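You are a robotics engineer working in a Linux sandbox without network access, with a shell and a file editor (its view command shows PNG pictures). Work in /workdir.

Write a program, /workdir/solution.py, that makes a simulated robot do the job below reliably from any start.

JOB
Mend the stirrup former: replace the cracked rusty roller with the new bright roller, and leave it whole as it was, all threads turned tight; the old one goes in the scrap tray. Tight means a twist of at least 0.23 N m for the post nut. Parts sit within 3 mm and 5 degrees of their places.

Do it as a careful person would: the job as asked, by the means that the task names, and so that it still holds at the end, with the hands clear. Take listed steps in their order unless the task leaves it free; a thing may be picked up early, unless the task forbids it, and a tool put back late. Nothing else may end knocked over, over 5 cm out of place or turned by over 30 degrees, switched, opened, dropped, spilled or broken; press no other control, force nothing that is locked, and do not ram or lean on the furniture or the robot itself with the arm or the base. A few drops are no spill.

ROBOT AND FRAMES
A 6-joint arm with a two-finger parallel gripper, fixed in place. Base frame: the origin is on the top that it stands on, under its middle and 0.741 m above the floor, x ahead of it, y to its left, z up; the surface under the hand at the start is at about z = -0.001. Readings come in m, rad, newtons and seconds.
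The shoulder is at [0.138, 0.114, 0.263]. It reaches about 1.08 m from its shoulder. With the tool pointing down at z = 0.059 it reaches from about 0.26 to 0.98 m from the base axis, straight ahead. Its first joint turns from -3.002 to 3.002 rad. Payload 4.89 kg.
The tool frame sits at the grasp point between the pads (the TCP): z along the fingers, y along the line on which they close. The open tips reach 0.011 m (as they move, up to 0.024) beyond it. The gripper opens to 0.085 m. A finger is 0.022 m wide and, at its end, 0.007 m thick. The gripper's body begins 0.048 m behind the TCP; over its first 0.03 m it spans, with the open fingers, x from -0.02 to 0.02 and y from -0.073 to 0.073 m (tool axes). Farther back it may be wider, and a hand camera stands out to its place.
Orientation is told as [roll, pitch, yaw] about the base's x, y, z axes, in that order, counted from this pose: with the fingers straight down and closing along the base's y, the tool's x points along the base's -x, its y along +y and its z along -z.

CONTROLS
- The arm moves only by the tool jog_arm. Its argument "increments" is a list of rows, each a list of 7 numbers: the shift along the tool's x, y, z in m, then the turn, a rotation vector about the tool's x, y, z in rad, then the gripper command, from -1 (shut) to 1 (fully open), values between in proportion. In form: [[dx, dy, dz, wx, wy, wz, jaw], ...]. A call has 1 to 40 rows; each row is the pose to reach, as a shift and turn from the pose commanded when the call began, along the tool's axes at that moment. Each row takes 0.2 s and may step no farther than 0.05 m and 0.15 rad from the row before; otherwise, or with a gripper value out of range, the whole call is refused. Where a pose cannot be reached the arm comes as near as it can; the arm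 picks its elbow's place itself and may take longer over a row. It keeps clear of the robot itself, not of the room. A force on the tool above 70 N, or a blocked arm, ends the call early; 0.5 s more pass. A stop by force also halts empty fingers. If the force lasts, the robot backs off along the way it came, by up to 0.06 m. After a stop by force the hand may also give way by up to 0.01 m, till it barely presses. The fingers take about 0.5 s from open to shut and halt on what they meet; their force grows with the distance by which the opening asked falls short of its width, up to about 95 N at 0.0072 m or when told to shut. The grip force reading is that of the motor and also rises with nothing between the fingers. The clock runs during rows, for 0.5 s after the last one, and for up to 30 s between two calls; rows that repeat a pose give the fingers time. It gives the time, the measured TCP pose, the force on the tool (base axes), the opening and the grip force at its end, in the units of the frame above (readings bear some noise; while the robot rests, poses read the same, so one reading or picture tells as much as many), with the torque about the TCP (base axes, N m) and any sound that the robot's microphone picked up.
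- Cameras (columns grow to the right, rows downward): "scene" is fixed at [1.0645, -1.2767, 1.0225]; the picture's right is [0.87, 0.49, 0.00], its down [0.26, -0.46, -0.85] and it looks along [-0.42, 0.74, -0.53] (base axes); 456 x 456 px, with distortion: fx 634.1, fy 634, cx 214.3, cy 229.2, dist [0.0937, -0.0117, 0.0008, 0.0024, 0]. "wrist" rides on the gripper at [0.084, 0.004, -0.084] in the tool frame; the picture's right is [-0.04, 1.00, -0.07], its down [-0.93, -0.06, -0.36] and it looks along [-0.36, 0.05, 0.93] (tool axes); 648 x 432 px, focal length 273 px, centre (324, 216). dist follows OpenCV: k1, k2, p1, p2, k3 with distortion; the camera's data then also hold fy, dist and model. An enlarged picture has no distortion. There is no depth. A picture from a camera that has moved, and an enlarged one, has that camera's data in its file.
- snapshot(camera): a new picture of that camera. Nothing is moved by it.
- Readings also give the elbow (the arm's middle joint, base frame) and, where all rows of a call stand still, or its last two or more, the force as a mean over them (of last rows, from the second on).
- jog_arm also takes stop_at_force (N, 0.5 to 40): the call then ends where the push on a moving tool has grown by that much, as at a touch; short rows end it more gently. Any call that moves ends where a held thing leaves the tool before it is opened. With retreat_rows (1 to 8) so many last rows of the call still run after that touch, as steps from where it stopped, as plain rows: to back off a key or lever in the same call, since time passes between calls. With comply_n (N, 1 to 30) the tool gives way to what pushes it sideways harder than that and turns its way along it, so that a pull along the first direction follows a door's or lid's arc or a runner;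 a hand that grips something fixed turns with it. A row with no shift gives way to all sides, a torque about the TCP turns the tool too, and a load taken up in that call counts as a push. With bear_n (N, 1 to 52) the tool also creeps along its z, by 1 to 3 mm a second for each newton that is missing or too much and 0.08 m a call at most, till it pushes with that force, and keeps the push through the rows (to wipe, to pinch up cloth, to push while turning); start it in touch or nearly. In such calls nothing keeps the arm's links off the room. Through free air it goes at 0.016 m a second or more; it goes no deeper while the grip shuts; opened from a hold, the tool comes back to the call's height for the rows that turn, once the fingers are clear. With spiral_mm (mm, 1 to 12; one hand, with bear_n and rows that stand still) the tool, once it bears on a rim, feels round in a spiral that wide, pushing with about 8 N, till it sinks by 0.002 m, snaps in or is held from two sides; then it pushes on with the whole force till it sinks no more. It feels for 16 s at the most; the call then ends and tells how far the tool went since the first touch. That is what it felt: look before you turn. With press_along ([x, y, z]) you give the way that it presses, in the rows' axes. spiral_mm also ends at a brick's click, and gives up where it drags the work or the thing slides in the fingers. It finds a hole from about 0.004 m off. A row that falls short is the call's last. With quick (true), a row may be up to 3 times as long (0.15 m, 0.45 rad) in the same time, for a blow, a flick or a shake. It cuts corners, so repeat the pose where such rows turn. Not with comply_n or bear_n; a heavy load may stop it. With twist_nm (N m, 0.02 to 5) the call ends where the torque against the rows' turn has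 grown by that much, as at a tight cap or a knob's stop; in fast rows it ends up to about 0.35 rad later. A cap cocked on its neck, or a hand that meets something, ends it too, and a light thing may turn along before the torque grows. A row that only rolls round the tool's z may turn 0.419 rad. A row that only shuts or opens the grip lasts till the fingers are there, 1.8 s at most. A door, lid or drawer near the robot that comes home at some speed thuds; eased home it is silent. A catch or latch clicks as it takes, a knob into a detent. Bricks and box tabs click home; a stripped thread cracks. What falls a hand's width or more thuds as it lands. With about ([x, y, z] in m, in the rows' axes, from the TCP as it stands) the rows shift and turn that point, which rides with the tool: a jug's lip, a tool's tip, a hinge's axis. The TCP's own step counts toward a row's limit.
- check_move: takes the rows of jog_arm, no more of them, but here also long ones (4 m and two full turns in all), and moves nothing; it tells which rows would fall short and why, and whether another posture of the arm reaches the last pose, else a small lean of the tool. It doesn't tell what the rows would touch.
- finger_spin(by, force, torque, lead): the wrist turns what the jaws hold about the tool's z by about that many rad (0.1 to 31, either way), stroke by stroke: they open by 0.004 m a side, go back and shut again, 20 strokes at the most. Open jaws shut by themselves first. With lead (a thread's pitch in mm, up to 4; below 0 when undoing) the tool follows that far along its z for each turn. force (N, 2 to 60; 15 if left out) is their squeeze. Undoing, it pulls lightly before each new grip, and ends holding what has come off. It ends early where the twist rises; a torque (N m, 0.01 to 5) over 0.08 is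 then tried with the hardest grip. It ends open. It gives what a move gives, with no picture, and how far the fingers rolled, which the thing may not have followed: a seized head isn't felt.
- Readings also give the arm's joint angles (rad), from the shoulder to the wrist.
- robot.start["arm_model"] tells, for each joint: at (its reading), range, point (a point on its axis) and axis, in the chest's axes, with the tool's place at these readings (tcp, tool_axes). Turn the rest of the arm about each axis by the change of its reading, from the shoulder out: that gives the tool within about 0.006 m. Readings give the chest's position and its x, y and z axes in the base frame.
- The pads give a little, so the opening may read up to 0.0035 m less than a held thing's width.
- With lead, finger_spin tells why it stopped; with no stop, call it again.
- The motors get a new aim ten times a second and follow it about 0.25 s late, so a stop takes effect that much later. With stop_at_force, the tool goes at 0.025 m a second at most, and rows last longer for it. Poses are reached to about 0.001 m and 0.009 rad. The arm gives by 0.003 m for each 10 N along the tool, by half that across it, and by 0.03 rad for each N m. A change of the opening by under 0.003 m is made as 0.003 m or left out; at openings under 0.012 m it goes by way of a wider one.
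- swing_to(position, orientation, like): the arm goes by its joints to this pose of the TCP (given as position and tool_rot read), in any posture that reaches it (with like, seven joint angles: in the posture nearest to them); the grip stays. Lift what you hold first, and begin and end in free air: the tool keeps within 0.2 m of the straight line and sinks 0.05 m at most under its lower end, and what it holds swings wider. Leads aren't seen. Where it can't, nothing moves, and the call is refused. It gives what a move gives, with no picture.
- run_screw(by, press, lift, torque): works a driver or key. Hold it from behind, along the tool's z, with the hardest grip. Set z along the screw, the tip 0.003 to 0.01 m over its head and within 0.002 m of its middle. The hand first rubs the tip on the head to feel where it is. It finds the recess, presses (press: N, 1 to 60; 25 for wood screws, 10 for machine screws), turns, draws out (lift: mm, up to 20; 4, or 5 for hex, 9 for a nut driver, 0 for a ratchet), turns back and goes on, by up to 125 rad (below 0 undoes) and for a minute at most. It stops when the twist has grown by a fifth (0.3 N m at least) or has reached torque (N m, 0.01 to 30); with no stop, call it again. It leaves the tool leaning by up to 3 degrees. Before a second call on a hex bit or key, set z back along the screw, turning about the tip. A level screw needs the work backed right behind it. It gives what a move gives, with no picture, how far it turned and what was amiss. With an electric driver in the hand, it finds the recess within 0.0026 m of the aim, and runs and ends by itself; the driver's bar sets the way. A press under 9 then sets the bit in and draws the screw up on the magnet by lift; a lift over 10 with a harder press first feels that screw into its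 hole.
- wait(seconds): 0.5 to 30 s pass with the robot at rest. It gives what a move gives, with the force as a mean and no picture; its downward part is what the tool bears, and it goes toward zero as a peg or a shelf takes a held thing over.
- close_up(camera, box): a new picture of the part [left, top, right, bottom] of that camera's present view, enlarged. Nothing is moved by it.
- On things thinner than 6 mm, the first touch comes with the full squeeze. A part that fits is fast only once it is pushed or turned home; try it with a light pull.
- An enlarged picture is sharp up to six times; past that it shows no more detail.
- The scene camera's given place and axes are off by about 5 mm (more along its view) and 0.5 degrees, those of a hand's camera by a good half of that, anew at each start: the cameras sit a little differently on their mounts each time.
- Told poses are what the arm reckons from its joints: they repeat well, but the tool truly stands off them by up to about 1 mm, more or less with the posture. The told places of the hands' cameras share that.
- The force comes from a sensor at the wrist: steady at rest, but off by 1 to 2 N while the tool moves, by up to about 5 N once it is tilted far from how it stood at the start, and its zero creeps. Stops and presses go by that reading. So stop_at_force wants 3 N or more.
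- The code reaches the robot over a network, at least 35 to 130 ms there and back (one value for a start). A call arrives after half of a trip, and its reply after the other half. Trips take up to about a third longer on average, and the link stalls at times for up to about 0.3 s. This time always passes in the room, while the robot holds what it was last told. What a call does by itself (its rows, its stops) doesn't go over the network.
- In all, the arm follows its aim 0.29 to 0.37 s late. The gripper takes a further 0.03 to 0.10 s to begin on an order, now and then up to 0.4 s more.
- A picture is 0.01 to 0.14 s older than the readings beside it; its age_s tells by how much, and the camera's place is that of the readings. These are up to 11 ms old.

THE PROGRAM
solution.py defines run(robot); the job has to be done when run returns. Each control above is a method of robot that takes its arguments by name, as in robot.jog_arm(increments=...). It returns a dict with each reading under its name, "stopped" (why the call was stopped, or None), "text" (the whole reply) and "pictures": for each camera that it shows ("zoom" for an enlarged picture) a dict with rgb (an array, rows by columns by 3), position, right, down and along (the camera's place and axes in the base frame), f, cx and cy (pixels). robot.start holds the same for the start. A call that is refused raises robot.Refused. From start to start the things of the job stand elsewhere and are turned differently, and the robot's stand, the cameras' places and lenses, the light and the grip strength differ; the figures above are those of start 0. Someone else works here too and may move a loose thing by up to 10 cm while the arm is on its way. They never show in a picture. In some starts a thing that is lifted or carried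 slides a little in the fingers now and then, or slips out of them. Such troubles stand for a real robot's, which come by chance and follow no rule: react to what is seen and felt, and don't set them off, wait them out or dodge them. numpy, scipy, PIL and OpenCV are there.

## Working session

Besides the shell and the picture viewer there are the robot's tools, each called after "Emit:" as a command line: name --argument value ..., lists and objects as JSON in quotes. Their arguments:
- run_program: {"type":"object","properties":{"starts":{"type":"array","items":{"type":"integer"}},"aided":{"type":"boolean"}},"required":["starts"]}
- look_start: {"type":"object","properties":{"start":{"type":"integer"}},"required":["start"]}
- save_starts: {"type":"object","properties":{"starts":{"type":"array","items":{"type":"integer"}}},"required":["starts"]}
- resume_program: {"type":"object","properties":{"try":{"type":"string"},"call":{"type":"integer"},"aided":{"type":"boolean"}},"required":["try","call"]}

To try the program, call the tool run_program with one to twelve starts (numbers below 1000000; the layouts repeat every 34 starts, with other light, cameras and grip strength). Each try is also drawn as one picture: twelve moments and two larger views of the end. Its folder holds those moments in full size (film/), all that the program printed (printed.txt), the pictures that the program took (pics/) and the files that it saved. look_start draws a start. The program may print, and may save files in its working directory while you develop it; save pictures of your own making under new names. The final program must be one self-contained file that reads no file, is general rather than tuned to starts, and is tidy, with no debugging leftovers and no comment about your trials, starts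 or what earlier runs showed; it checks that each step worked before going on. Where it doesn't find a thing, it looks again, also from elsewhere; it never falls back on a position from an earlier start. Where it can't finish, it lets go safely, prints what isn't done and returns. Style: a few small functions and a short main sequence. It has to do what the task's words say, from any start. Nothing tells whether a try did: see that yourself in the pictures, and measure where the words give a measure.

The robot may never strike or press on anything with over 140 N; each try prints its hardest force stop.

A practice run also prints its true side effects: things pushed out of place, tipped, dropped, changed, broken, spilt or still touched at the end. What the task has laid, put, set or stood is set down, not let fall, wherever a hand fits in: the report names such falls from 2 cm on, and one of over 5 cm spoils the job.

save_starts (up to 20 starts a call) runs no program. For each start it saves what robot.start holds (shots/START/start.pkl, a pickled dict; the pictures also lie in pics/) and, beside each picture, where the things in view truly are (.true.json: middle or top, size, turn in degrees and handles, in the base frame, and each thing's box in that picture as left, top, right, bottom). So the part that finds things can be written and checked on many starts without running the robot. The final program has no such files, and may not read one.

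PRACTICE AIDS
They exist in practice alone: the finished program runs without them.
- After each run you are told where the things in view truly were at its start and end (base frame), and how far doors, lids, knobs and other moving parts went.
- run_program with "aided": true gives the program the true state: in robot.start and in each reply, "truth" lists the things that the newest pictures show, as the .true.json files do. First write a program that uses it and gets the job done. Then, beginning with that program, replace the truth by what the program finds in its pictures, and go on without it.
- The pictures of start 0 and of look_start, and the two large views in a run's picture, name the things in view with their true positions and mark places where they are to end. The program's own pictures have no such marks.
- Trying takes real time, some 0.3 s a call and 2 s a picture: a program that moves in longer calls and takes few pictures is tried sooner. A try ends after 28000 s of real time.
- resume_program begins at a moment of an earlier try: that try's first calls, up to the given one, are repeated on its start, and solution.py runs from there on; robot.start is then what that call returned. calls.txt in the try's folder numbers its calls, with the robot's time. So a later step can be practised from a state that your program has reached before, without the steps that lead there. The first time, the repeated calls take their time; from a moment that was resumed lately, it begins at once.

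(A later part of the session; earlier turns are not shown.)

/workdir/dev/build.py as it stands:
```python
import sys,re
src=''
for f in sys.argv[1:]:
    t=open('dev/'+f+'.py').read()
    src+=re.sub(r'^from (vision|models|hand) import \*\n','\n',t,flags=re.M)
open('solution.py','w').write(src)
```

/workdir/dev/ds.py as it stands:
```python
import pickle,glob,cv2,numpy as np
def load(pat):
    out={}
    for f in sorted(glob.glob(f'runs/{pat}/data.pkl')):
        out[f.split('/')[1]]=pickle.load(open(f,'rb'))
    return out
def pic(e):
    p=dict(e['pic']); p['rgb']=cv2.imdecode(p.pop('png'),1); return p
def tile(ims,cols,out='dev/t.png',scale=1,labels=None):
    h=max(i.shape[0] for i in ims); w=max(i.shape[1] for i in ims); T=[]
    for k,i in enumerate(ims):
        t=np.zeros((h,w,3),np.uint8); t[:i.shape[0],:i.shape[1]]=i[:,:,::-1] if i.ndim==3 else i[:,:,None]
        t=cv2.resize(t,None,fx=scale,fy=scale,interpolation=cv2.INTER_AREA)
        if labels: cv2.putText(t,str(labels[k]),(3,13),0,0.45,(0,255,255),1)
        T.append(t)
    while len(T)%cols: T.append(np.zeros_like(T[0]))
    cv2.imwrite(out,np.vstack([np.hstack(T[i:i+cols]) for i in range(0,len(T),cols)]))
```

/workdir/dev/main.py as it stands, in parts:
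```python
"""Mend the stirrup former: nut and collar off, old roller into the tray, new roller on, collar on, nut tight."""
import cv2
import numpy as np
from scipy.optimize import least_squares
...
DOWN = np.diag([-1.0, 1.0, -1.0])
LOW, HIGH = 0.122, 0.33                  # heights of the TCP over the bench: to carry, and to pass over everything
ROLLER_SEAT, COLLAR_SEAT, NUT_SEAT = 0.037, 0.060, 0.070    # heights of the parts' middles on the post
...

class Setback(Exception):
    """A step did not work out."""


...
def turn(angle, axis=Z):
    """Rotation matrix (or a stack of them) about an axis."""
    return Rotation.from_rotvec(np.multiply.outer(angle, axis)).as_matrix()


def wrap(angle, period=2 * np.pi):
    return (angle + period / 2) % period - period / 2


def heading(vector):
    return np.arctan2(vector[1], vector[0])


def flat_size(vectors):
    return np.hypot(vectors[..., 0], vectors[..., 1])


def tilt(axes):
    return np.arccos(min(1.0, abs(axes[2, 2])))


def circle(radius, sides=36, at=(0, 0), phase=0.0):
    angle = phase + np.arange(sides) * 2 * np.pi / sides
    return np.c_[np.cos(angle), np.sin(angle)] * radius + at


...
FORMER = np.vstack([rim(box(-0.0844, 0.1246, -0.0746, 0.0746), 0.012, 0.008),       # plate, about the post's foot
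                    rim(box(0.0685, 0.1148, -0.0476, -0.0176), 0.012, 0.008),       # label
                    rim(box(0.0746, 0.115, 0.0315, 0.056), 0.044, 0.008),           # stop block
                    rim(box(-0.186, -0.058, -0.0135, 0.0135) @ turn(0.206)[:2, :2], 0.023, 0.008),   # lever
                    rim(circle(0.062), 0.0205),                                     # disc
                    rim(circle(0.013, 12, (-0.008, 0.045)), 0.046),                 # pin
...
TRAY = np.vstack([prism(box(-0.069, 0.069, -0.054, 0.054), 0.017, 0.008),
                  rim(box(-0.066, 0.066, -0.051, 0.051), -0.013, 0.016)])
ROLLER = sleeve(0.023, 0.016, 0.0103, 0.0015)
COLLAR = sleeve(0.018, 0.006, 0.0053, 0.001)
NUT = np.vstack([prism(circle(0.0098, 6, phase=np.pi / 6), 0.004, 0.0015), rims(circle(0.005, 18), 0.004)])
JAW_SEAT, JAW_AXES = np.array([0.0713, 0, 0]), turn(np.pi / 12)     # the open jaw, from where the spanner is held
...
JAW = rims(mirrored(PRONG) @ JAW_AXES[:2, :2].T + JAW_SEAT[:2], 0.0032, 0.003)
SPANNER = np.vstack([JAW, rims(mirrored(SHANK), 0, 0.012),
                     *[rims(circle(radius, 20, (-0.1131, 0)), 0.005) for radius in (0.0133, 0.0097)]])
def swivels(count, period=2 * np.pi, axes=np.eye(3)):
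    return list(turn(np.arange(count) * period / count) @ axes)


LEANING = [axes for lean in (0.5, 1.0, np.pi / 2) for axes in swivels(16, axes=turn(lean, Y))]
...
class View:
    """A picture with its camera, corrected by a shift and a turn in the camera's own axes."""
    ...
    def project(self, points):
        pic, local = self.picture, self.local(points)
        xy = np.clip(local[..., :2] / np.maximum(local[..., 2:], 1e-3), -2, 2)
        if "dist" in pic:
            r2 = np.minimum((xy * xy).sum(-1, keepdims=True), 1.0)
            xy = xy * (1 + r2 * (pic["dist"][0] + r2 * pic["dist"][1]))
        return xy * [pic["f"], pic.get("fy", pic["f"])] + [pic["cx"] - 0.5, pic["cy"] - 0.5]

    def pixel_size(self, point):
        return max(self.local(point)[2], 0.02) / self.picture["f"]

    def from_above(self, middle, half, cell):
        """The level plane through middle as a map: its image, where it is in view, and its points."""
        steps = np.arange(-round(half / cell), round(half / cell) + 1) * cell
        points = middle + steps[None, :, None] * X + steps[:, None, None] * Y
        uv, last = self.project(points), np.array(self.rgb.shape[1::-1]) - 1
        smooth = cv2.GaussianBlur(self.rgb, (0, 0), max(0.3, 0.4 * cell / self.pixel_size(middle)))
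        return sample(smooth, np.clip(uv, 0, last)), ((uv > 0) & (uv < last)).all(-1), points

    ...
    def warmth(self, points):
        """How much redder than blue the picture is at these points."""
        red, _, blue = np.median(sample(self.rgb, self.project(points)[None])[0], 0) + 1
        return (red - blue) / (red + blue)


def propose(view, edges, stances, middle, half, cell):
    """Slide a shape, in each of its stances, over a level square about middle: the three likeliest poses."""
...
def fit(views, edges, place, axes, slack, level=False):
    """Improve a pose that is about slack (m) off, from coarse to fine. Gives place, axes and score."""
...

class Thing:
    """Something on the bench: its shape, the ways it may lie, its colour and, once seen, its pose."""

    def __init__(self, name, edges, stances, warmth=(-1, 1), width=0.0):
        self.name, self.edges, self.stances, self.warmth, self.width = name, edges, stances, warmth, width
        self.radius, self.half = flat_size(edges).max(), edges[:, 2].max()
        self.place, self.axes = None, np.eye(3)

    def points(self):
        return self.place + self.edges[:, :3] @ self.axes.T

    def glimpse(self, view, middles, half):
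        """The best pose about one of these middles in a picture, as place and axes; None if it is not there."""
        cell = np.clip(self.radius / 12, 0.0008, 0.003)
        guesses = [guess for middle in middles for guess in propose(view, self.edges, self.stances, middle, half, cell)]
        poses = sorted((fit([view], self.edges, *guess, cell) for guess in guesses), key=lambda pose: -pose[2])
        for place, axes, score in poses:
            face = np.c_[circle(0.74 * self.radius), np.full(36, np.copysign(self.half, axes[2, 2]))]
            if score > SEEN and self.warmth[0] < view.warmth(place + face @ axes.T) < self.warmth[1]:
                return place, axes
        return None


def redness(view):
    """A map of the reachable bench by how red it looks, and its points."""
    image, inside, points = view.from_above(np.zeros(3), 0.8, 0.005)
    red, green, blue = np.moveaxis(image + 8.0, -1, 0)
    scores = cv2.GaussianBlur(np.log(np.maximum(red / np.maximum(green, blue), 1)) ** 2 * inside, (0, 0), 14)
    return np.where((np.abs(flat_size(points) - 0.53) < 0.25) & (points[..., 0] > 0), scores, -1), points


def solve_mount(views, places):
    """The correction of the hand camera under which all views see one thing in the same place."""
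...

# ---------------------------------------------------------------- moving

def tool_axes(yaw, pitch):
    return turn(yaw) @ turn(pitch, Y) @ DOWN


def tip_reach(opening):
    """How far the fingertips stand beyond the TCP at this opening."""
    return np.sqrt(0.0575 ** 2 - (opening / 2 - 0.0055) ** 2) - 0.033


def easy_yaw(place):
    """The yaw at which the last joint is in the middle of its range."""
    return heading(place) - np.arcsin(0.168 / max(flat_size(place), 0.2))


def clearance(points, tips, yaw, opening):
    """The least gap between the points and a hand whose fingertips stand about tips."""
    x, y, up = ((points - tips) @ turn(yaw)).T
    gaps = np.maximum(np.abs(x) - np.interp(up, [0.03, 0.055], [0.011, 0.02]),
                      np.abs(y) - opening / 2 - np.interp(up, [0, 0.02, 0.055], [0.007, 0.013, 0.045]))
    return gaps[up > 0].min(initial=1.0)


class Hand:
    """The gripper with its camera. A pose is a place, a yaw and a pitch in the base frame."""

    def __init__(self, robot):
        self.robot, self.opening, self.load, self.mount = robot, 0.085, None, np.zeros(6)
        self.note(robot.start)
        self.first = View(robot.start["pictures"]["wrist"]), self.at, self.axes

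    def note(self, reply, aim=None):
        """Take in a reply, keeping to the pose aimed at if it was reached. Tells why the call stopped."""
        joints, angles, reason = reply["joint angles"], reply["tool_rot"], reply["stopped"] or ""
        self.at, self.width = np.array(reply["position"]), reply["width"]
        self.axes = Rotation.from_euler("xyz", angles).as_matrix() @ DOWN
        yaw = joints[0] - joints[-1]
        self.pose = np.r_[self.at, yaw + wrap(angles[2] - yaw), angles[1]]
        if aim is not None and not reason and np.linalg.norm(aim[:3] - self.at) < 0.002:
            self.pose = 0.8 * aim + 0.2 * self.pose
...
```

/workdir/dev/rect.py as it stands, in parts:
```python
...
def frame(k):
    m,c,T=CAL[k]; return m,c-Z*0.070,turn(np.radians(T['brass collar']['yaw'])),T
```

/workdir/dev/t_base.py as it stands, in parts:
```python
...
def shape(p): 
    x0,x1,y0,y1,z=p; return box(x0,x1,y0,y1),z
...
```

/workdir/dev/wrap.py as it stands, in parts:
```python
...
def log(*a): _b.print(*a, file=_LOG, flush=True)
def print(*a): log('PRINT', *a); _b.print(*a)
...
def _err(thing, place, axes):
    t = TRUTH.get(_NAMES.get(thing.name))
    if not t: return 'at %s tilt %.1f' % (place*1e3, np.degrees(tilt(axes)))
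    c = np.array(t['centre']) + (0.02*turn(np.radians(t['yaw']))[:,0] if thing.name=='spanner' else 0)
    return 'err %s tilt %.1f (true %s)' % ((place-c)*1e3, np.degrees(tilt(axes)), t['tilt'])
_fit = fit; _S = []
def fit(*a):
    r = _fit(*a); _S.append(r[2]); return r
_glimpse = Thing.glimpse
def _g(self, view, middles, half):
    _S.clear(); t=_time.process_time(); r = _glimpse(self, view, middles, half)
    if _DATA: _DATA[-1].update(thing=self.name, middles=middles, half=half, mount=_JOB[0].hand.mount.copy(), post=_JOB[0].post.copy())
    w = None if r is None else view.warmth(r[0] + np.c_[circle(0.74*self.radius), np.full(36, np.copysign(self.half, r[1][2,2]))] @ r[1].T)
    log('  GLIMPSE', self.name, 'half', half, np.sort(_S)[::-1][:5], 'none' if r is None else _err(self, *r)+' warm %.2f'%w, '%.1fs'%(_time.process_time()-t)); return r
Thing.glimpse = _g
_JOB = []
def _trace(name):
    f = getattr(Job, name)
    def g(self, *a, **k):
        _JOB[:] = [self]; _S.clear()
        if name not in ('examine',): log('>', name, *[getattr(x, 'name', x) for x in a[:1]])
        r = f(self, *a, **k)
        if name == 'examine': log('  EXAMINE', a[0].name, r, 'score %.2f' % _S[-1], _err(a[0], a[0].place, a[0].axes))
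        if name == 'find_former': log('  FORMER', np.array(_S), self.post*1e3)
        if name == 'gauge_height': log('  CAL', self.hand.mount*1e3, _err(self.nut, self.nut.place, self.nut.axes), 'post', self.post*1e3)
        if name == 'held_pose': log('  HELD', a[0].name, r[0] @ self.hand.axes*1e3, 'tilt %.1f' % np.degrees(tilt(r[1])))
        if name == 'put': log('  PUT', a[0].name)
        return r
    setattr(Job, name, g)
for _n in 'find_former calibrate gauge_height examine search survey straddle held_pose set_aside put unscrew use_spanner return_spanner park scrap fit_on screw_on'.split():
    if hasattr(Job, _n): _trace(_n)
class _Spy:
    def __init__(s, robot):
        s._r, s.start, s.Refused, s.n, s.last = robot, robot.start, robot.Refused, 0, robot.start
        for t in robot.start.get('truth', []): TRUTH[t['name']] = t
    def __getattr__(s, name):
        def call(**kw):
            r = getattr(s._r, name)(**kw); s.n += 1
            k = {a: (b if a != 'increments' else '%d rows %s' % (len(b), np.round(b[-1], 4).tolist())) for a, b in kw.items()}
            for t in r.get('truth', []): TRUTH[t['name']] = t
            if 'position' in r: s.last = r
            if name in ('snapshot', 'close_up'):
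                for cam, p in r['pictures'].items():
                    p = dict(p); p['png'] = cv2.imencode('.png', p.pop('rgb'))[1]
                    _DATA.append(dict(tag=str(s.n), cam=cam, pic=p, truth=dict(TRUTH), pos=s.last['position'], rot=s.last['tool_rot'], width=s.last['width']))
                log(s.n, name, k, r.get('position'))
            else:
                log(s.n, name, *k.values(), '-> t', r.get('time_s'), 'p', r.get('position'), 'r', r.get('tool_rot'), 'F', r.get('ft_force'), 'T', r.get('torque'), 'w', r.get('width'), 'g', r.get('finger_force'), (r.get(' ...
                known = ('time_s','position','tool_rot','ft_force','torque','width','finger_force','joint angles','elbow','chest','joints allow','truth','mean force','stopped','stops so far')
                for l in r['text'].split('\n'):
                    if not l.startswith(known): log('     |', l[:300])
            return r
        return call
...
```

```bash
cd /workdir
python3 - <<'E'
s=open('dev/main.py').read()
a=s.index('LOW, HIGH ='); b=s.index('class Setback')
s=s[:a]+'''SHOULDER = np.array([0.06, 0, 0])        # the arm's first axis
NEAR = 0.29                              # nearer to that axis the hand has to lean to get down to the bench
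WRIST_RANGE = 2.93
LOW, HIGH = 0.122, 0.33                  # heights of the TCP over the bench: to carry, and to pass over everything
ROLLER_SEAT, COLLAR_SEAT, NUT_SEAT = 0.037, 0.060, 0.070    # heights of the parts' middles on the post
NUT_START = 0.078                        # height of the nut's middle where its thread begins
TIGHT = 0.4                              # N m, well over the twist asked for
SEEN = 0.3                               # least edge score of a thing that is really there


'''+s[b:]
a=s.index('class Thing'); b=s.index('def redness')
s=s[:a]+'''class Thing:
    """Something on the bench: its shape, the ways it may lie, its colour and, once seen, its pose."""

    def __init__(self, name, edges, upright, upset=(), warmth=(-1, 1), width=0.0):
        self.name, self.edges, self.warmth, self.width = name, edges, warmth, width
        self.stances = [(stances, stances is upright) for stances in (upright, upset) if len(stances)]
        self.radius, self.half = flat_size(edges).max(), edges[:, 2].max()
        self.bite = min(0.003, self.half / 2)       # the fingertips reach this far below its middle
        self.place, self.axes = None, np.eye(3)

    def points(self, place, axes):
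        return place + self.edges[:, :3] @ axes.T

    def glimpse(self, view, middles, half):
        """The poses about these middles in which a picture seems to show the thing, the likeliest first."""
        cell, found = np.clip(self.radius / 12, 0.0008, 0.003), []
        for (stances, level), middle in product(self.stances, middles):
            for guess in propose(view, self.edges, stances, middle, half, cell):
                place, axes, score = fit([view], self.edges, *guess, cell, level)
                face = np.c_[circle(0.74 * self.radius), np.full(36, np.copysign(self.half, axes[2, 2]))]
                if score > SEEN and self.warmth[0] < view.warmth(place + face @ axes.T) < self.warmth[1]:
                    found.append((score + 0.06 * level, place, axes))
        poses = []
        for _, place, axes in sorted(found, key=lambda item: -item[0]):
            if all(flat_size(place - other) > 0.03 for other, _ in poses):
                poses.append((place, axes))
        return poses


'''+s[b:]
s=s.replace('import cv2\n','from itertools import product\n\nimport cv2\n',1)
a=s.index('# ---------------------------------------------------------------- moving')
s=s[:a]+'''# ---------------------------------------------------------------- moving

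def tool_axes(yaw, pitch):
    return turn(yaw) @ turn(pitch, Y) @ DOWN


def tip_reach(opening):
    """How far the fingertips stand beyond the TCP at this opening."""
    return np.sqrt(0.0575 ** 2 - (opening / 2 - 0.0055) ** 2) - 0.033


def easy_yaw(place):
    """The yaw at which the last joint is in the middle of its range."""
    return heading(place - SHOULDER) - np.arcsin(0.136 / max(flat_size(place - SHOULDER), 0.2))


def clearance(points, tips, axes, opening):
    """The least gap between the points and a hand whose fingertips stand about tips."""
    x, y, back = ((tips - points) @ axes).T
    gaps = np.maximum(np.abs(x) - np.interp(back, [0.03, 0.055, 0.08, 0.085], [0.011, 0.02, 0.03, 0.11]),
                      np.abs(y) - opening / 2 - np.interp(back, [0, 0.02, 0.055], [0.007, 0.013, 0.045]))
    return gaps[back > 0].min(initial=1.0)


class Hand:
    """The gripper with its camera. A pose is a place, a yaw and a pitch in the base frame."""

    def __init__(self, robot):
        self.robot, self.opening, self.mount = robot, 0.085, np.zeros(6)
        self.load, self.hold = None, None           # the thing held, and its pose in the tool's frame
        self.note(robot.start)
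        self.first = View(robot.start["pictures"]["wrist"]), self.at, self.axes

    def note(self, reply, aim=None):
        """Take in a reply, keeping to the pose aimed at if it was reached. Tells why the call stopped."""
        joints, angles, reason = reply["joint angles"], reply["tool_rot"], reply["stopped"] or ""
        self.at, self.width = np.array(reply["position"]), reply["width"]
        self.axes = Rotation.from_euler("xyz", angles).as_matrix() @ DOWN
        yaw = joints[0] - joints[-1]
        self.pose = np.r_[self.at, yaw + wrap(angles[2] - yaw), angles[1]]
        if aim is not None and not reason and np.linalg.norm(aim[:3] - self.at) < 0.002:
            self.pose = 0.8 * aim + 0.2 * self.pose
        if self.load and ("left the tool" in reason or self.width < self.load.width - 0.005):
            lost, self.load = self.load, None
            lost.place = np.r_[self.at[:2], lost.place[2]]
            raise Setback(f"the {lost.name} slipped out of the fingers")
        return reason

    def follow(self, poses, **options):
        """Go through the poses, a row each. Tells why it stopped early, if it did."""
        jaw = float(np.clip(self.opening / 0.0425 - 1, -1, 1))
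        for first in range(0, len(poses), 40):
            part, axes = poses[first:first + 40], tool_axes(*self.pose[3:])
            if np.linalg.norm(part[0][:3] - self.pose[:3]) > 0.049 or np.linalg.norm(part[0][3:] - self.pose[3:]) > 0.149:
                return "the way is out of reach"
            rows = [np.r_[(pose[:3] - self.pose[:3]) @ axes,
                          Rotation.from_matrix(axes.T @ tool_axes(*pose[3:])).as_rotvec(), jaw].tolist() for pose in part]
            reason = self.note(self.robot.jog_arm(increments=rows, **options), part[-1])
            if reason:
                return reason
        return ""

    def line(self, place, yaw, pitch, step):
        """Poses on the straight way to this one; a yaw or pitch of None is kept as it is."""
        easy = easy_yaw(place)
        yaw = self.pose[3] if yaw is None else easy + np.clip(wrap(yaw - easy), -WRIST_RANGE, WRIST_RANGE)
        way = np.r_[place, yaw, self.pose[4] if pitch is None else pitch] - self.pose
        count = int(max(np.linalg.norm(way[:3]) / step, np.linalg.norm(way[3:]) / 0.13)) + 1
        return [self.pose + way * (k + 1) / count for k in range(count)]

    def move(self, place, yaw=None, pitch=None, step=0.04):
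        reason = self.follow(self.line(place, yaw, pitch, step))
        if reason:
            raise Setback(f"the arm was stopped: {reason}")

    def feel(self, place, step=0.001, force=5):
        """Creep toward a place; true if something was touched on the way."""
        return bool(self.follow(self.line(place, None, None, step), stop_at_force=force))

    def orbit(self, middle, angle, **options):
        """Turn slowly about an upright axis through middle. Tells why it stopped early, if it did."""
        return self.follow([np.r_[middle + turn(part) @ (self.pose[:3] - middle), self.pose[3] + part, self.pose[4]]
                            for part in np.linspace(0, angle, 21)[1:]], **options)

    def grip(self, opening):
        self.opening = opening
        self.follow([self.pose])

    def held(self):
        """The place and axes of the thing in the hand."""
        return self.pose[:3] + self.axes @ self.hold[0], self.axes @ self.hold[1]

    def let_go(self):
        if self.load:
            self.load.place, self.load.axes = self.held()
        self.load = None
        self.grip(self.width + 0.014)

    def look(self, points, margin):
        """A picture from the hand, enlarged to these points and a margin around them."""
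        view, at, axes = self.first
        points = at + (np.atleast_2d(points) - self.at) @ self.axes @ axes.T
        uv, size = view.project(points), np.array(view.rgb.shape[1::-1])
        span = np.ptp(uv, axis=0) + 2 * margin / view.pixel_size(points[0])
        reach = size * np.clip((span / size).max() / 2, 1 / 12, 1 / 2)
        middle = np.clip((uv.min(0) + uv.max(0)) / 2, reach, size - reach)
        reply = self.robot.close_up(camera="wrist", box=np.r_[middle - reach, middle + reach].astype(int).tolist())
        return View(reply["pictures"]["zoom"], self.mount)


# ---------------------------------------------------------------- the job

class Job:
    """The things on the bench and the steps that handle them."""

    def __init__(self, robot):
        self.robot, self.hand = robot, Hand(robot)
        steel, upright = (-1, 0.19), [np.eye(3)]
        self.former = Thing("former", FORMER, swivels(72))
        self.tray = Thing("scrap tray", TRAY, swivels(36, np.pi), (), steel)
        self.spanner = Thing("spanner", SPANNER, swivels(72), swivels(72, axes=turn(np.pi, X)), width=0.019)
        self.old = Thing("rusty roller", ROLLER, upright, LEANING, (0.17, 1), 0.046)
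        self.new = Thing("bright roller", ROLLER, upright, LEANING, steel, 0.046)
        self.collar = Thing("collar", COLLAR, upright, LEANING, (0.25, 1), 0.036)
        self.nut = Thing("nut", NUT, swivels(6, np.pi / 3), LEANING, (-1, 0.3), 0.017)
        self.post, self.front = np.zeros(3), 0.0    # the post's foot; the yaw that puts the camera at the front
        self.spots, self.spanner_rest = [], None    # places to put parts down; the pose the spanner was found in
        self.bumps = np.zeros((0, 3))               # where the hand met something that was not seen

    def bench(self, x, y):
        """A point on the bench, given along and across the former from the post's foot."""
        return self.post + turn(self.front - np.pi / 2) @ [x, y, 0]

    def behind(self, points):
        """How far points lie beyond the post, on the side where the leaflet stands."""
        return (points - self.post) @ turn(self.front)[:, 0]

    def over(self, place, height):
        return np.r_[place[:2], self.post[2] + height]

    def travel(self, place, height=LOW, yaw=None, pitch=0.0):
        """Go straight up, across and straight down to a height over a place."""
        hand, goal = self.hand, self.over(place, height)
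        level = max(hand.pose[2], goal[2], self.post[2] + LOW)
        if level > hand.pose[2] + 0.003:
            hand.move(np.r_[hand.pose[:2], level], step=0.012 if hand.load else 0.03)
        hand.move(np.r_[goal[:2], level], yaw, pitch, 0.03 if hand.load else 0.04)
        if level > goal[2] + 0.001:
            hand.move(goal)

    def hover(self, place, height):
        """Go to look at a place, from as nearly above it as the arm reaches."""
        out = place - SHOULDER
        self.travel(SHOULDER + out * np.clip(flat_size(out), 0.265, 0.84) / flat_size(out), height, self.front)

    def obstacles(self, but):
        things = self.former, self.tray, self.spanner, self.old, self.new, self.collar, self.nut
        return np.vstack([self.bumps, *[thing.points(thing.place, thing.axes) for thing in things
                                        if thing is not but and thing.place is not None]])

    def persist(self, step, tries=6):
        """Do a step, each time beginning with an empty hand, until it works out."""
        for left in reversed(range(tries)):
            try:
                self.empty_hand()
                return step()
            except Setback as setback:
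                print(f"Setback: {setback}.")
                if not left:
                    raise

    # ------------------------------------------------------------ finding

    def find_former(self):
        """Look down on the reddest places of the scene, one after another, until the former is among them."""
        self.travel(self.hand.pose, HIGH)
        scores, points = redness(View(self.robot.snapshot(camera="scene")["pictures"]["scene"]))
        while scores.max() >= 0:
            spot = points[np.unravel_index(scores.argmax(), scores.shape)]
            scores[flat_size(points - spot) < 0.2] = -1
            self.front = easy_yaw(spot)
            self.hover(spot, HIGH)
            view = self.hand.look(spot, 0.4)
            place, axes, score = max((fit([view], FORMER, *guess, 0.004, True)
                                      for guess in propose(view, FORMER, swivels(72), spot, 0.2, 0.003)),
                                     key=lambda pose: pose[2])
            if score > 0.4:
                self.former.place, self.former.axes = place, axes
                self.post, self.front = place, heading(axes[:, 0]) + np.pi / 2
                return
        raise Setback("the former was not found")

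    def calibrate(self):
        """Correct the camera by views of the collar from all round; then take the post's axis from the nut."""
        hand, outside = self.hand, COLLAR[flat_size(COLLAR) > 0.01]
        views, places, place, hand.mount = [], [], self.over(self.post, COLLAR_SEAT), np.zeros(6)
        for height, swing in (0.22, 0), (0.135, -2), (0.135, 0), (0.135, 2):
            self.travel(self.post, height, easy_yaw(self.post) + swing)
            views.append(hand.look(place, 0.04))
            guess = propose(views[-1], outside, [np.eye(3)], place, 0.02, 0.001)[0]
            place, _, score = fit(views[-1:], outside, *guess, 0.0015, True)
            if score < SEEN:
                raise Setback("the collar was not seen on the post")
            places.append(place)
        hand.mount, self.collar.place = solve_mount(views, places)
        views = [View(view.picture, hand.mount) for view in views[1:]]
        guess = propose(views[0], NUT, swivels(6, np.pi / 3), self.collar.place + 0.01 * Z, 0.004, 0.0005)[0]
        self.nut.place, self.nut.axes, score = fit(views, NUT, *guess, 0.0006, True)
        if score < SEEN:
            raise Setback("the nut was not seen on the post")
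        self.post = np.r_[self.nut.place[:2], self.collar.place[2] - COLLAR_SEAT]
        self.gauge_height(views[0].axes @ Z)

    def gauge_height(self, camera_up):
        """Touch the collar on both sides of the nut, and shift all that was seen to the height felt."""
        hand = self.hand
        hand.opening = 0.026
        reach = COLLAR_SEAT + self.collar.half + tip_reach(hand.opening)
        self.travel(self.post, reach + 0.02, self.choose_grasp(self.nut, self.nut.place, self.nut.axes, 0)[0])
        if not hand.feel(self.over(self.post, reach - 0.018)):
            raise Setback("the collar was not felt")
        error = hand.at[2] + 0.0003 - reach - self.post[2]
        hand.mount[:3] += error * camera_up
        for place in self.post, self.nut.place, self.collar.place:
            place[2] += error
        self.former.place, self.old.place = self.post, self.over(self.post, ROLLER_SEAT)

    def examine(self, thing, place, axes, height=LOW):
        """Measure a thing from two sides, near where it is thought to be. Gives its pose, or None."""
        aside = self.bench(0.05 + 0.35 * height, 0) - self.post
        self.hover(place + np.copysign(1, aside @ place) * aside, min(HIGH, height + 0.07))
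        views = [self.hand.look(thing.points(place, axes), 0.03)]
        for place, axes in thing.glimpse(views[0], [place], 0.025)[:1]:
            self.hover(place, min(HIGH, height + 0.5 * thing.radius * (thing.radius > 0.05)))
            views.append(self.hand.look(thing.points(place, axes), 0.015))
            place, axes, score = fit(views, thing.edges, place, axes, 0.0015)
            ceiling = 0.085 if flat_size(place - self.post) < 0.125 else 0.03
            if score > SEEN and -0.008 < place[2] - thing.half - self.post[2] < ceiling:
                return place, axes if tilt(axes) > 0.12 else levelled(axes)
        return None

    def search(self, thing, expected):
        """Look over the bench piece by piece, outward from where the thing is expected. Gives its pose."""
        spots = [self.over(expected, 0) + 0.17 * np.array([x, y, 0]) for x in range(-2, 3) for y in range(-2, 3)]
        for spot in sorted(spots, key=lambda spot: flat_size(spot - expected)):
            if spot[0] < 0.05 or flat_size(spot - SHOULDER) < 0.15 or flat_size(spot - self.bench(0.1, -0.05)) > 0.42:
                continue
            self.hover(spot, HIGH)
            view = self.hand.look(spot, 0.1 + 0.6 * thing.radius)
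            levels = [0.007] if thing.radius > 0.05 else [0, 0.025, 0.055]
            for pose in thing.glimpse(view, [spot + (level + thing.half) * Z for level in levels], 0.1)[:2]:
                pose = self.examine(thing, *pose, HIGH - 0.02)
                pose = pose and self.examine(thing, *pose)
                if pose:
                    return pose
        raise Setback(f"the {thing.name} was not found")

    def locate(self, thing):
        """Measure a thing where it was last; search for it if it is not there or has not been seen yet."""
        if thing.place is None:
            pose = self.search(thing, self.bench(0.25, 0.06 if thing is self.spanner else -0.08))
        else:
            pose = self.examine(thing, thing.place, thing.axes) or self.search(thing, thing.place)
        thing.place, thing.axes = pose

    def survey(self):
        """Find the loose things, and rate the bench in front of the former as a place to put parts."""
        self.locate(self.tray)
        self.locate(self.new)
        middle = self.bench(0.05, -0.15)
        self.hover(middle, HIGH)
        image, inside, points = self.hand.look(middle, 0.4).from_above(middle, 0.25, 0.004)
        grey = cv2.GaussianBlur(np.log(image + 20.0), (0, 0), 1)
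        marks = np.hypot(cv2.Sobel(grey, -1, 1, 0), cv2.Sobel(grey, -1, 0, 1)).max(2) + ~inside
        clutter = cv2.dilate(marks, cv2.getStructuringElement(cv2.MORPH_ELLIPSE, (21, 21)))
        usable = (self.behind(points) < 0) & (np.abs(flat_size(points - SHOULDER) - 0.56) < 0.25)
        cost = flat_size(points - self.post) + 0.3 * np.maximum(clutter - 0.3, 0)
        self.spots = points[usable][np.argsort(cost[usable])]

    def free_spot(self, part):
        """Where the part's middle would be on the best empty piece of bench."""
        points = self.obstacles(part)
        for spot in self.spots:
            if flat_size(points - spot).min() > 0.05 and flat_size(spot - self.bench(0.02, 0)) > 0.1:
                return spot + part.half * Z
        raise Setback("there is no free place on the bench")

    # ------------------------------------------------------------ handling

    def choose_grasp(self, thing, place, axes, pitch):
        """The yaw and the place of the TCP that suit a thing in this pose and keep the hand clear."""
        if thing is self.spanner:
            best, period = heading(-axes[:, 0]), 2 * np.pi
        elif tilt(axes) > 0.12:
            best, period = heading(axes[:, 2]), np.pi
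        elif thing is self.nut:
            best, period = heading(axes[:, 1]), np.pi / 3
        else:
            best, period = self.front, np.pi / 18
        points = self.obstacles(thing)
        points = points[flat_size(points - place) > thing.width / 2 + 0.001]

        def merit(yaw, tips):
            gap = clearance(points, tips, tool_axes(yaw, pitch), thing.width + 0.014)
            return (min(gap, 0.008) - 0.3 * flat_size(tips - place) - 0.1 * abs(wrap(yaw - best, period))
                    - 0.002 * abs(wrap(yaw - self.front)) + 0.04 * pitch * np.cos(yaw - heading(place - SHOULDER)))

        options = [(yaw, place - thing.bite * Z + turn(yaw) @ [shift, 0, 0]) for yaw in best + np.arange(36) * np.pi / 18
                   for shift in (0, -0.005, 0.005) if abs(wrap(yaw - easy_yaw(place))) < WRIST_RANGE]
        yaw, tips = max(options, key=lambda option: merit(*option))
        return yaw, tips - tip_reach(thing.width) * tool_axes(yaw, pitch)[:, 2]

    def straddle(self, thing, pitch=0.0):
        """Bring the open fingers down on both sides of a thing."""
        hand = self.hand
        yaw, place = self.choose_grasp(thing, thing.place, thing.axes, pitch)
        hand.opening = thing.width + 0.014
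        self.travel(place, LOW, yaw, pitch)
        if not hand.feel(place + (thing.half + 0.012) * Z, 0.005):
            hand.feel(place, 0.002)
        if np.linalg.norm(hand.at - place) > 0.0025:
            sides = np.outer([-1, 1], hand.axes[:, 1]) * (hand.opening / 2 + 0.004)
            self.bumps = np.vstack([self.bumps, hand.at + sides - (tip_reach(hand.opening) - 0.002) * Z])
            raise Setback(f"the fingers did not get down beside the {thing.name}")

    def clasp(self, thing):
        self.hand.grip(0)
        if not -0.003 < self.hand.width - thing.width < 0.004:
            raise Setback(f"the {thing.name} was not gripped")

    def take(self, thing):
        """Grip a thing that has just been measured, leaning the hand where the arm needs that."""
        hand = self.hand
        if thing is self.nut and flat_size(thing.place - self.post) < 0.003:
            self.unscrew()
        else:
            places = [thing.place] if thing in (self.nut, self.spanner) else [thing.place, self.post]
            lack = max(NEAR - flat_size(place - SHOULDER) for place in places)
            self.straddle(thing, 0.09 + 3 * lack if lack > 0 else 0)
        self.clasp(thing)
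        hand.load, hand.hold = thing, ((thing.place - hand.at) @ hand.axes * [1, 0, 1], hand.axes.T @ thing.axes)

    def check_hold(self):
        """Look at the part in the hand: it has to be square, and may have slid a little along the fingers."""
        hand, part = self.hand, self.hand.load
        meant, axes = hand.held()
        view = hand.look(part.points(meant, axes), 0.012)
        place, axes, score = fit([view], part.edges, meant, axes, 0.001)
        sight = place - view.eye
        slide = (view.eye + sight * ((meant - view.eye) @ hand.axes[:, 0]) / (sight @ hand.axes[:, 0]) - meant) @ hand.axes
        hand.hold = hand.hold[0] + slide * Z, hand.hold[1]
        if score < SEEN or abs(slide[2]) > 0.004 or tilt(axes) > 0.04 + 0.001 / part.radius:
            raise Setback(f"the {part.name} is not square in the fingers")

    def put(self, place, axes=np.eye(3)):
        """Carry the thing in the hand to a place, as upright as it gets, and lower it until it rests there."""
        hand, thing, threading = self.hand, self.hand.load, flat_size(place - self.post) < 0.001
        x, _, z = hand.hold[1][:, 2]
        pitch = np.clip(wrap(np.arctan2(x, -z) - 0.45, np.pi) + 0.45, -0.45, 0.85)
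        if threading and abs(pitch) > (0.03 if thing is self.nut else 0.4):
            raise Setback(f"the {thing.name} has to be gripped anew")
        self.travel(place, LOW, self.choose_grasp(thing, place, axes, pitch)[0], pitch)
        if threading:
            self.check_hold()
        middle, axes = hand.held()
        goal = hand.pose[:3] + place - middle + (np.abs(thing.points(0, axes)[:, 2]).max() - thing.half) * Z
        hand.move(self.over(goal, LOW))
        if not hand.feel(goal + 0.006 * Z, 0.002 if threading else 0.004):
            hand.feel(goal - 0.006 * Z)
        if threading and hand.at[2] > goal[2] + 0.002:
            hand.follow([hand.pose] * 3, bear_n=10, spiral_mm=4)
        if hand.at[2] > goal[2] + (0.003 if threading else 0.008):
            self.bumps = self.bumps if threading else np.vstack([self.bumps, hand.held()[0]])
            raise Setback(f"the {thing.name} did not get down to its place")

    def empty_hand(self):
        """Put down what is still held, the spanner on its rest, and open the fingers."""
        hand = self.hand
        if hand.load:
            self.put(*(self.spanner_rest if hand.load is self.spanner else [self.free_spot(hand.load)]))
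        if hand.opening == 0:
            hand.let_go()

    def bring(self, thing, place, within, axes=np.eye(3)):
        """Move a thing to a place, unless it is there already, and see that it is."""
        def in_place():
            self.locate(thing)
            return (flat_size(thing.place - place) < within and abs(thing.place[2] - place[2]) < 0.002 + within / 4
                    and (thing is not self.spanner or thing.axes[:, 0] @ axes[:, 0] > 0.97))

        if not in_place():
            self.take(thing)
            self.put(place, axes)
            self.hand.let_go()
            if not in_place():
                raise Setback(f"the {thing.name} is not in its place")

    # ------------------------------------------------------------ the nut

    def twist_nut(self, angle, limit):
        """Turn the nut a little with the hardest grip; true if it followed all the way."""
        hand = self.hand
        self.straddle(self.nut)
        self.clasp(self.nut)
        across_flats = hand.width
        return not hand.orbit(hand.pose[:3], angle, twist_nm=limit) and hand.width < across_flats + 0.001

    def spin(self, by, lead):
        """Run the nut along its thread between the fingers. Tells why that stopped, if it did."""
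        reply = self.robot.finger_spin(by=by, force=25, torque=TIGHT, lead=lead)
        self.hand.opening = 0
        return self.hand.note(reply)

    def unscrew(self):
        """Spin the nut off its thread; it is then still between the fingers."""
        hand = self.hand
        if not self.twist_nut(0.5, 2.0):
            raise Setback("the nut is too tight for the fingers")
        while "come off" not in (reason := self.spin(-31, -1.5)):
            if reason or hand.at[2] - tip_reach(self.nut.width) > self.post[2] + NUT_START + 0.003:
                raise Setback("the nut did not come off")
        self.nut.place = hand.at - (tip_reach(self.nut.width) - self.nut.bite) * Z
        self.nut.axes = turn(hand.pose[3] + np.pi / 2)

    def use_spanner(self):
        """Slide the open jaw onto the nut, turn it by a twelfth of a turn and draw it off again."""
        hand, swing, back = self.hand, 0.55, 0.036
        self.locate(self.spanner)
        self.spanner_rest = self.spanner_rest or (self.spanner.place, self.spanner.axes)
        self.take(self.spanner)
        crank = wrap(heading(hand.held()[1] @ JAW_AXES[:, 0]) - hand.pose[3])

        def awkwardness(way):
            grips = [self.post + turn(way - crank + angle) @ X * 0.09 for angle in (0, swing)]
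            return max(max(self.behind(grip), NEAR - flat_size(grip - SHOULDER),
                           abs(wrap(heading(grip - self.post) - easy_yaw(grip))) - 2.6) for grip in grips)

        way = min(heading(self.nut.axes[:, 1]) + np.arange(6) * np.pi / 3, key=awkwardness)
        forward = turn(way) @ X
        self.travel(self.post - back * forward + turn(way - crank) @ JAW_SEAT, LOW, way - crank)
        for rise in 0.012, 0:
            place, axes = hand.held()
            place, axes, score = fit([hand.look(place + axes @ JAW_SEAT, 0.03)], JAW, place, axes, 0.002)
            if score < SEEN or tilt(axes) > 0.15:
                raise Setback("the spanner is not square in the fingers")
            twist = wrap(way - heading(axes @ JAW_AXES[:, 0]))
            seated = self.over(self.post, NUT_SEAT + 0.0057) - turn(twist) @ (place + axes @ JAW_SEAT - hand.at)
            hand.move(seated - back * forward + rise * Z, hand.pose[3] + twist, step=0.01)
        hand.feel(seated + 0.003 * forward, force=15)
        engaged, yaw = (seated - hand.at) @ forward < 0.004, hand.pose[3]
        if engaged:
            hand.orbit(self.post, swing, stop_at_force=35)
        hand.move(hand.pose[:3] - back * turn(hand.pose[3] - yaw) @ forward, step=0.005)
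        if not engaged:
            raise Setback("the spanner did not go onto the nut")

    # ------------------------------------------------------------ the steps

    def loosen_nut(self):
        """Start the nut with the fingers or, if it is too tight for them, with the spanner."""
        for _ in range(2):
            self.locate(self.nut)
            loose = self.twist_nut(0.5, 2.0)
            self.hand.let_go()
            if loose:
                return
            self.locate(self.nut)
            self.use_spanner()
            self.empty_hand()
        raise Setback("the nut is still tight")

    def stow_spanner(self):
        if self.spanner_rest:
            self.bring(self.spanner, self.spanner_rest[0], 0.015, self.spanner_rest[1])

    def park(self, part):
        self.bring(part, self.free_spot(part), 0.02)

    def scrap(self):
        self.locate(self.tray)
        self.bring(self.old, self.over(self.tray.place, 0.004 + self.old.half), 0.03)
        self.locate(self.tray)
        if flat_size(self.old.place - self.tray.place) > 0.04:
            raise Setback("the tray has been moved")

    def fit_on(self, part, seat):
        self.bring(part, self.over(self.post, seat), 0.002)

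    def screw_on(self):
        """Start the nut on its thread, run it down, and see that it is home and holds the twist."""
        nut, home = self.nut, self.over(self.post, NUT_SEAT)
        self.locate(nut)
        self.take(nut)
        self.put(self.over(self.post, NUT_START))
        self.hand.load = None
        self.spin(4 * np.pi, 1.5)
        for _ in range(4):
            self.hand.let_go()
            self.locate(nut)
            if flat_size(nut.place - home) > 0.002 or tilt(nut.axes) > 0:
                break
            seated, nut.place = nut.place[2] < home[2] + 0.002, home
            if not self.twist_nut(-0.5, TIGHT):
                if seated:
                    return
                break
            any(self.spin(31, 0.05) for _ in range(4))
        raise Setback("the nut did not go home")


def run(robot):
    job = Job(robot)
    steps = [("find the former", job.find_former),
             ("measure the post", job.calibrate),
             ("find the tray and the new roller", job.survey),
             ("loosen the nut", job.loosen_nut),
             ("put the spanner back if it was needed", job.stow_spanner),
             ("take off the nut", lambda: job.park(job.nut)),
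             ("take off the collar", lambda: job.park(job.collar)),
             ("put the old roller in the tray", job.scrap),
             ("fit the new roller", lambda: job.fit_on(job.new, ROLLER_SEAT)),
             ("fit the collar", lambda: job.fit_on(job.collar, COLLAR_SEAT)),
             ("screw the nut on tight", job.screw_on)]
    try:
        while steps:
            job.persist(steps[0][1])
            steps.pop(0)
        print("The former is mended.")
    except (Setback, robot.Refused) as reason:
        print(f"Gave up ({reason}). Not done: {'; '.join(name for name, _ in steps)}.")
    with suppress(Setback, robot.Refused):
        job.persist(lambda: job.travel(job.hand.pose, HIGH))
'''
s=s.replace('from itertools import product\n','from contextlib import suppress\nfrom itertools import product\n')
s=s.replace('''def circle(radius''','''def levelled(axes):
    """The same turn about the upright without the tilt; what is upside down stays so."""
    return turn(heading(axes[:, 0])) @ turn(np.pi * (axes[2, 2] < 0), X)


def circle(radius''',1)
s=s.replace("tilt(nut.axes) > 0:","tilt(nut.axes) > 0.12:")
open('dev/main.py','w').write(s)

w=open('dev/wrap.py').read()
a=w.index('def _g('); b=w.index('class _Spy')
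w=w[:a]+'''def _g(self, view, middles, half):
    _S.clear(); t=_time.process_time(); r = _glimpse(self, view, middles, half)
    if _DATA: _DATA[-1].update(thing=self.name, middles=middles, half=half, mount=_JOB[0].hand.mount.copy(), post=_JOB[0].post.copy())
    n = 3*len(middles)
    w = None if not r else view.warmth(r[0][0] + np.c_[circle(0.74*self.radius), np.full(36, np.copysign(self.half, r[0][1][2,2]))] @ r[0][1].T)
    log('  GLIMPSE', self.name, 'half', half, np.sort(_S[:n])[::-1][:3], np.sort(_S[n:])[::-1][:3], len(r), 'none' if not r else _err(self, *r[0])+' warm %.2f'%w, '%.1fs'%(_time.process_time()-t)); return r
Thing.glimpse = _g
_JOB = []
def _trace(name):
    f = getattr(Job, name)
    def g(self, *a, **k):
        _JOB[:] = [self]; _S.clear(); _F.clear()
        if name not in ('examine',): log('>', name, *[getattr(x, 'name', x) for x in a[:1]])
        try: r = f(self, *a, **k)
        finally:
            if name == 'check_hold' and _F: log('  HELD', self.hand.load.name, self.hand.hold[0]*1e3, 'fit', (_F[-1][0]-self.hand.at) @ self.hand.axes*1e3, 'score %.2f' % _S[-1], _err(self.hand.load, self.hand.held()[0], _F[-1][1]))
            if name == 'use_spanner': log('  JAW', [(round(s, 2), round(np.degrees(tilt(x)), 1)) for p, x, s in _F[-2:]])
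        if name == 'examine': log('  EXAMINE', a[0].name, 'high' if len(a) > 3 else 'low', bool(r), 'score %.2f' % _S[-1], _err(a[0], *_F[-1][:2]))
        if name == 'find_former': log('  FORMER', np.array(_S), self.post*1e3)
        if name == 'gauge_height': log('  CAL', self.hand.mount*1e3, _err(self.nut, self.nut.place, self.nut.axes), 'post', self.post*1e3)
        if name == 'twist_nut': log('  TWIST', a, r, self.hand.width)
        return r
    setattr(Job, name, g)
for _n in 'find_former calibrate gauge_height examine search survey straddle check_hold put unscrew twist_nut use_spanner loosen_nut stow_spanner park scrap fit_on screw_on'.split():
    if hasattr(Job, _n): _trace(_n)
'''+w[b:]
w=w.replace("_fit = fit; _S = []","_fit = fit; _S = []; _F = []").replace("_S.append(r[2]); return r","_S.append(r[2]); _F.append(r); return r")
open('dev/wrap.py','w').write(w)
E
python3 dev/build.py main wrap && python3 -c "import ast;ast.parse(open('solution.py').read())" && python3 dev/replay.py 014_start0 2>&1 | cut -c1-130 | head -50
```

```text
014_start0  21 scrap tray    0.1 in 0.67 d  2 z -2 t 0 | 0.67 d  2 z -2 t 0 | 0.33 d 36 z -1 t 0
014_start0  23 scrap tray    0.025 in 0.60 d  4 z-11 t 0 | 0.60 d  5 z-11 t 0 | 0.60 d  5 z-11 t 0
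014_start0  29 scrap tray    0.025 in 0.63 d  3 z -6 t 0 | 0.45 d 15 z-30 t 0 | 0.40 d 27 z-15 t 0
014_start0  35 bright roller 0.1 -- 0.80 d144 z-21 t79 | 0.50 d134 z 26 t81 | 0.46 d161 z 58 t79
014_start0  37 bright roller 0.025 -- 0.29 d139 z 91 t58 | 0.27 d130 z 72 t54 | 0.21 d165 z 46 t87
014_start0  39 bright roller 0.1 in 0.66 d  3 z  1 t 6 | 0.65 d  4 z -1 t20 | 0.65 d  4 z -1 t20
014_start0  41 bright roller 0.025 in 0.63 d  2 z  2 t 1 | 0.63 d  2 z  2 t 0 | 0.61 d  2 z  2 t 0
014_start0  47 bright roller 0.025 in 0.60 d  1 z  1 t 0 | 0.59 d  1 z  1 t 0 | 0.57 d  1 z  1 t 1
014_start0  56 nut           0.025 in 0.70 d  1 z  1 t 0 | 0.70 d  1 z  1 t 0 | 0.48 d  2 z  3 t62
014_start0  68 nut           0.008 in 0.41 d  1 z -1 t 3 | 0.38 d  0 z -0 t 0 | 0.34 d 10 z -6 t75
014_start0  77 nut           0.025 in 0.60 d  0 z  2 t 1 | 0.59 d  1 z  2 t 0 | 0.53 d  2 z  3 t47
014_start0  87 nut           0.008 in 0.47 d  6 z -8 t 7 | 0.43 d 12 z -3 t89 | 0.41 d  0 z -0 t 0
014_start0  96 nut           0.025 in 0.61 d  1 z  3 t 1 | 0.61 d  1 z  3 t 0 | 0.61 d  1 z  3 t 0
014_start0 106 nut           0.008 in 0.39 d  0 z -1 t 4 | 0.39 d 13 z -1 t90 | 0.38 d  1 z -0 t 0
014_start0 115 nut           0.025 in 0.59 d  1 z  1 t 1 | 0.58 d  1 z  2 t 0 | 0.51 d  2 z  3 t47
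014_start0 125 nut           0.008 in 0.42 d  1 z  0 t 0 | 0.42 d  1 z -0 t 0 | 0.40 d 14 z -0 t88
014_start0 134 nut           0.025 in 0.60 d  1 z  3 t 0 | 0.60 d  1 z  3 t 0 | 0.47 d  3 z -4 t22
014_start0 144 nut           0.008 in 0.45 d  5 z -6 t 6 | 0.37 d  1 z -0 t 0 | 0.36 d  0 z -1 t 0
014_start0 151 nut           0.025 in 0.59 d  1 z  3 t 0 | 0.49 d  1 z  5 t47 | 0.46 d  2 z -1 t23
014_start0 157 collar        0.025 in 0.60 d  0 z  1 t 0 | 0.60 d  0 z  0 t 0 | 0.58 d  1 z  1 t 0
014_start0 167 collar        0.008 in 0.66 d  1 z -1 t 0 | 0.63 d  1 z -1 t 0 | 0.62 d  1 z -1 t 0
014_start0 174 collar        0.025 in 0.67 d  0 z  0 t 0 | 0.67 d  1 z -0 t 0 | 0.66 d  0 z  0 t 0
014_start0 180 scrap tray    0.025 in 0.64 d  3 z -6 t 0 | 0.44 d 15 z-29 t 0 | 0.39 d 26 z -7 t 0
014_start0 186 rusty roller  0.025 in 0.54 d  1 z  1 t 0 | 0.53 d  1 z  1 t 0 | 0.38 d 11 z  4 t50
014_start0 196 rusty roller  0.008 in 0.57 d  0 z -1 t 0 | 0.57 d  0 z -1 t 0 | 0.21 d  4 z  6 t63
014_start0 203 rusty roller  0.025 in 0.61 d  1 z  1 t 0 | 0.61 d  1 z  1 t 0 | 0.58 d  1 z  1 t 0
014_start0 209 bright roller 0.025 in 0.61 d  1 z  1 t 0 | 0.61 d  1 z  1 t 0 | 0.60 d  1 z  1 t 0
014_start0 219 bright roller 0.008 in 0.61 d  1 z -0 t 0 | 0.60 d  1 z -0 t 0 | 0.11 d 39 z  2 t68
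014_start0 226 bright roller 0.025 in 0.60 d  1 z  1 t 0 | 0.58 d  1 z  2 t 0 | 0.58 d  1 z  2 t 0
014_start0 232 collar        0.025 in 0.67 d  0 z  0 t 0 | 0.67 d  0 z  0 t 0 | 0.67 d  0 z  0 t 0
014_start0 242 collar        0.008 in 0.63 d  0 z -0 t 0 | 0.62 d  0 z -1 t 0 | 0.33 d 22 z-16 t87
014_start0 249 collar        0.025 in 0.60 d  1 z  0 t 1 | 0.60 d  1 z  1 t 0 | 0.60 d  1 z  1 t 0
014_start0 255 nut           0.025 in 0.59 d  1 z  2 t 0 | 0.47 d  3 z -3 t23 | 0.40 d  3 z -0 t23
014_start0 265 nut           0.008 in 0.39 d  5 z -4 t89 | 0.36 d  1 z -1 t 0 | 0.30 d  1 z -3 t 0
014_start0 274 nut           0.025 in 0.60 d  2 z  3 t 0 | 0.52 d  3 z  1 t46 | 0.46 d  3 z 13 t46
014_start0 284 nut           0.008 in 0.36 d  1 z -0 t 0 | 0.29 d  5 z  6 t42 | 0.20 d  9 z -2 t83
014_start0 293 nut           0.025 in 0.58 d  1 z  2 t 1 | 0.58 d  2 z  2 t 0 | 0.51 d  3 z  1 t45
014_start0 303 nut           0.008 in 0.43 d  0 z -1 t 1 | 0.41 d  1 z -0 t 0 | 0.40 d  1 z -0 t 0
014_start0 312 nut           0.025 in 0.60 d  2 z  2 t 1 | 0.60 d  2 z  3 t 0 | 0.52 d  2 z  2 t45
014_start0 322 nut           0.008 in 0.40 d  0 z -1 t 0 | 0.40 d  1 z -1 t 0 | 0.40 d  1 z -1 t 0
014_start0 331 nut           0.025 in 0.60 d  1 z  2 t 1 | 0.59 d  1 z  2 t 0 | 0.51 d  4 z -1 t43
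014_start0 341 nut           0.008 in 0.37 d  4 z -1 t90 | 0.36 d  0 z -1 t 0 | 0.31 d  5 z  4 t34
```

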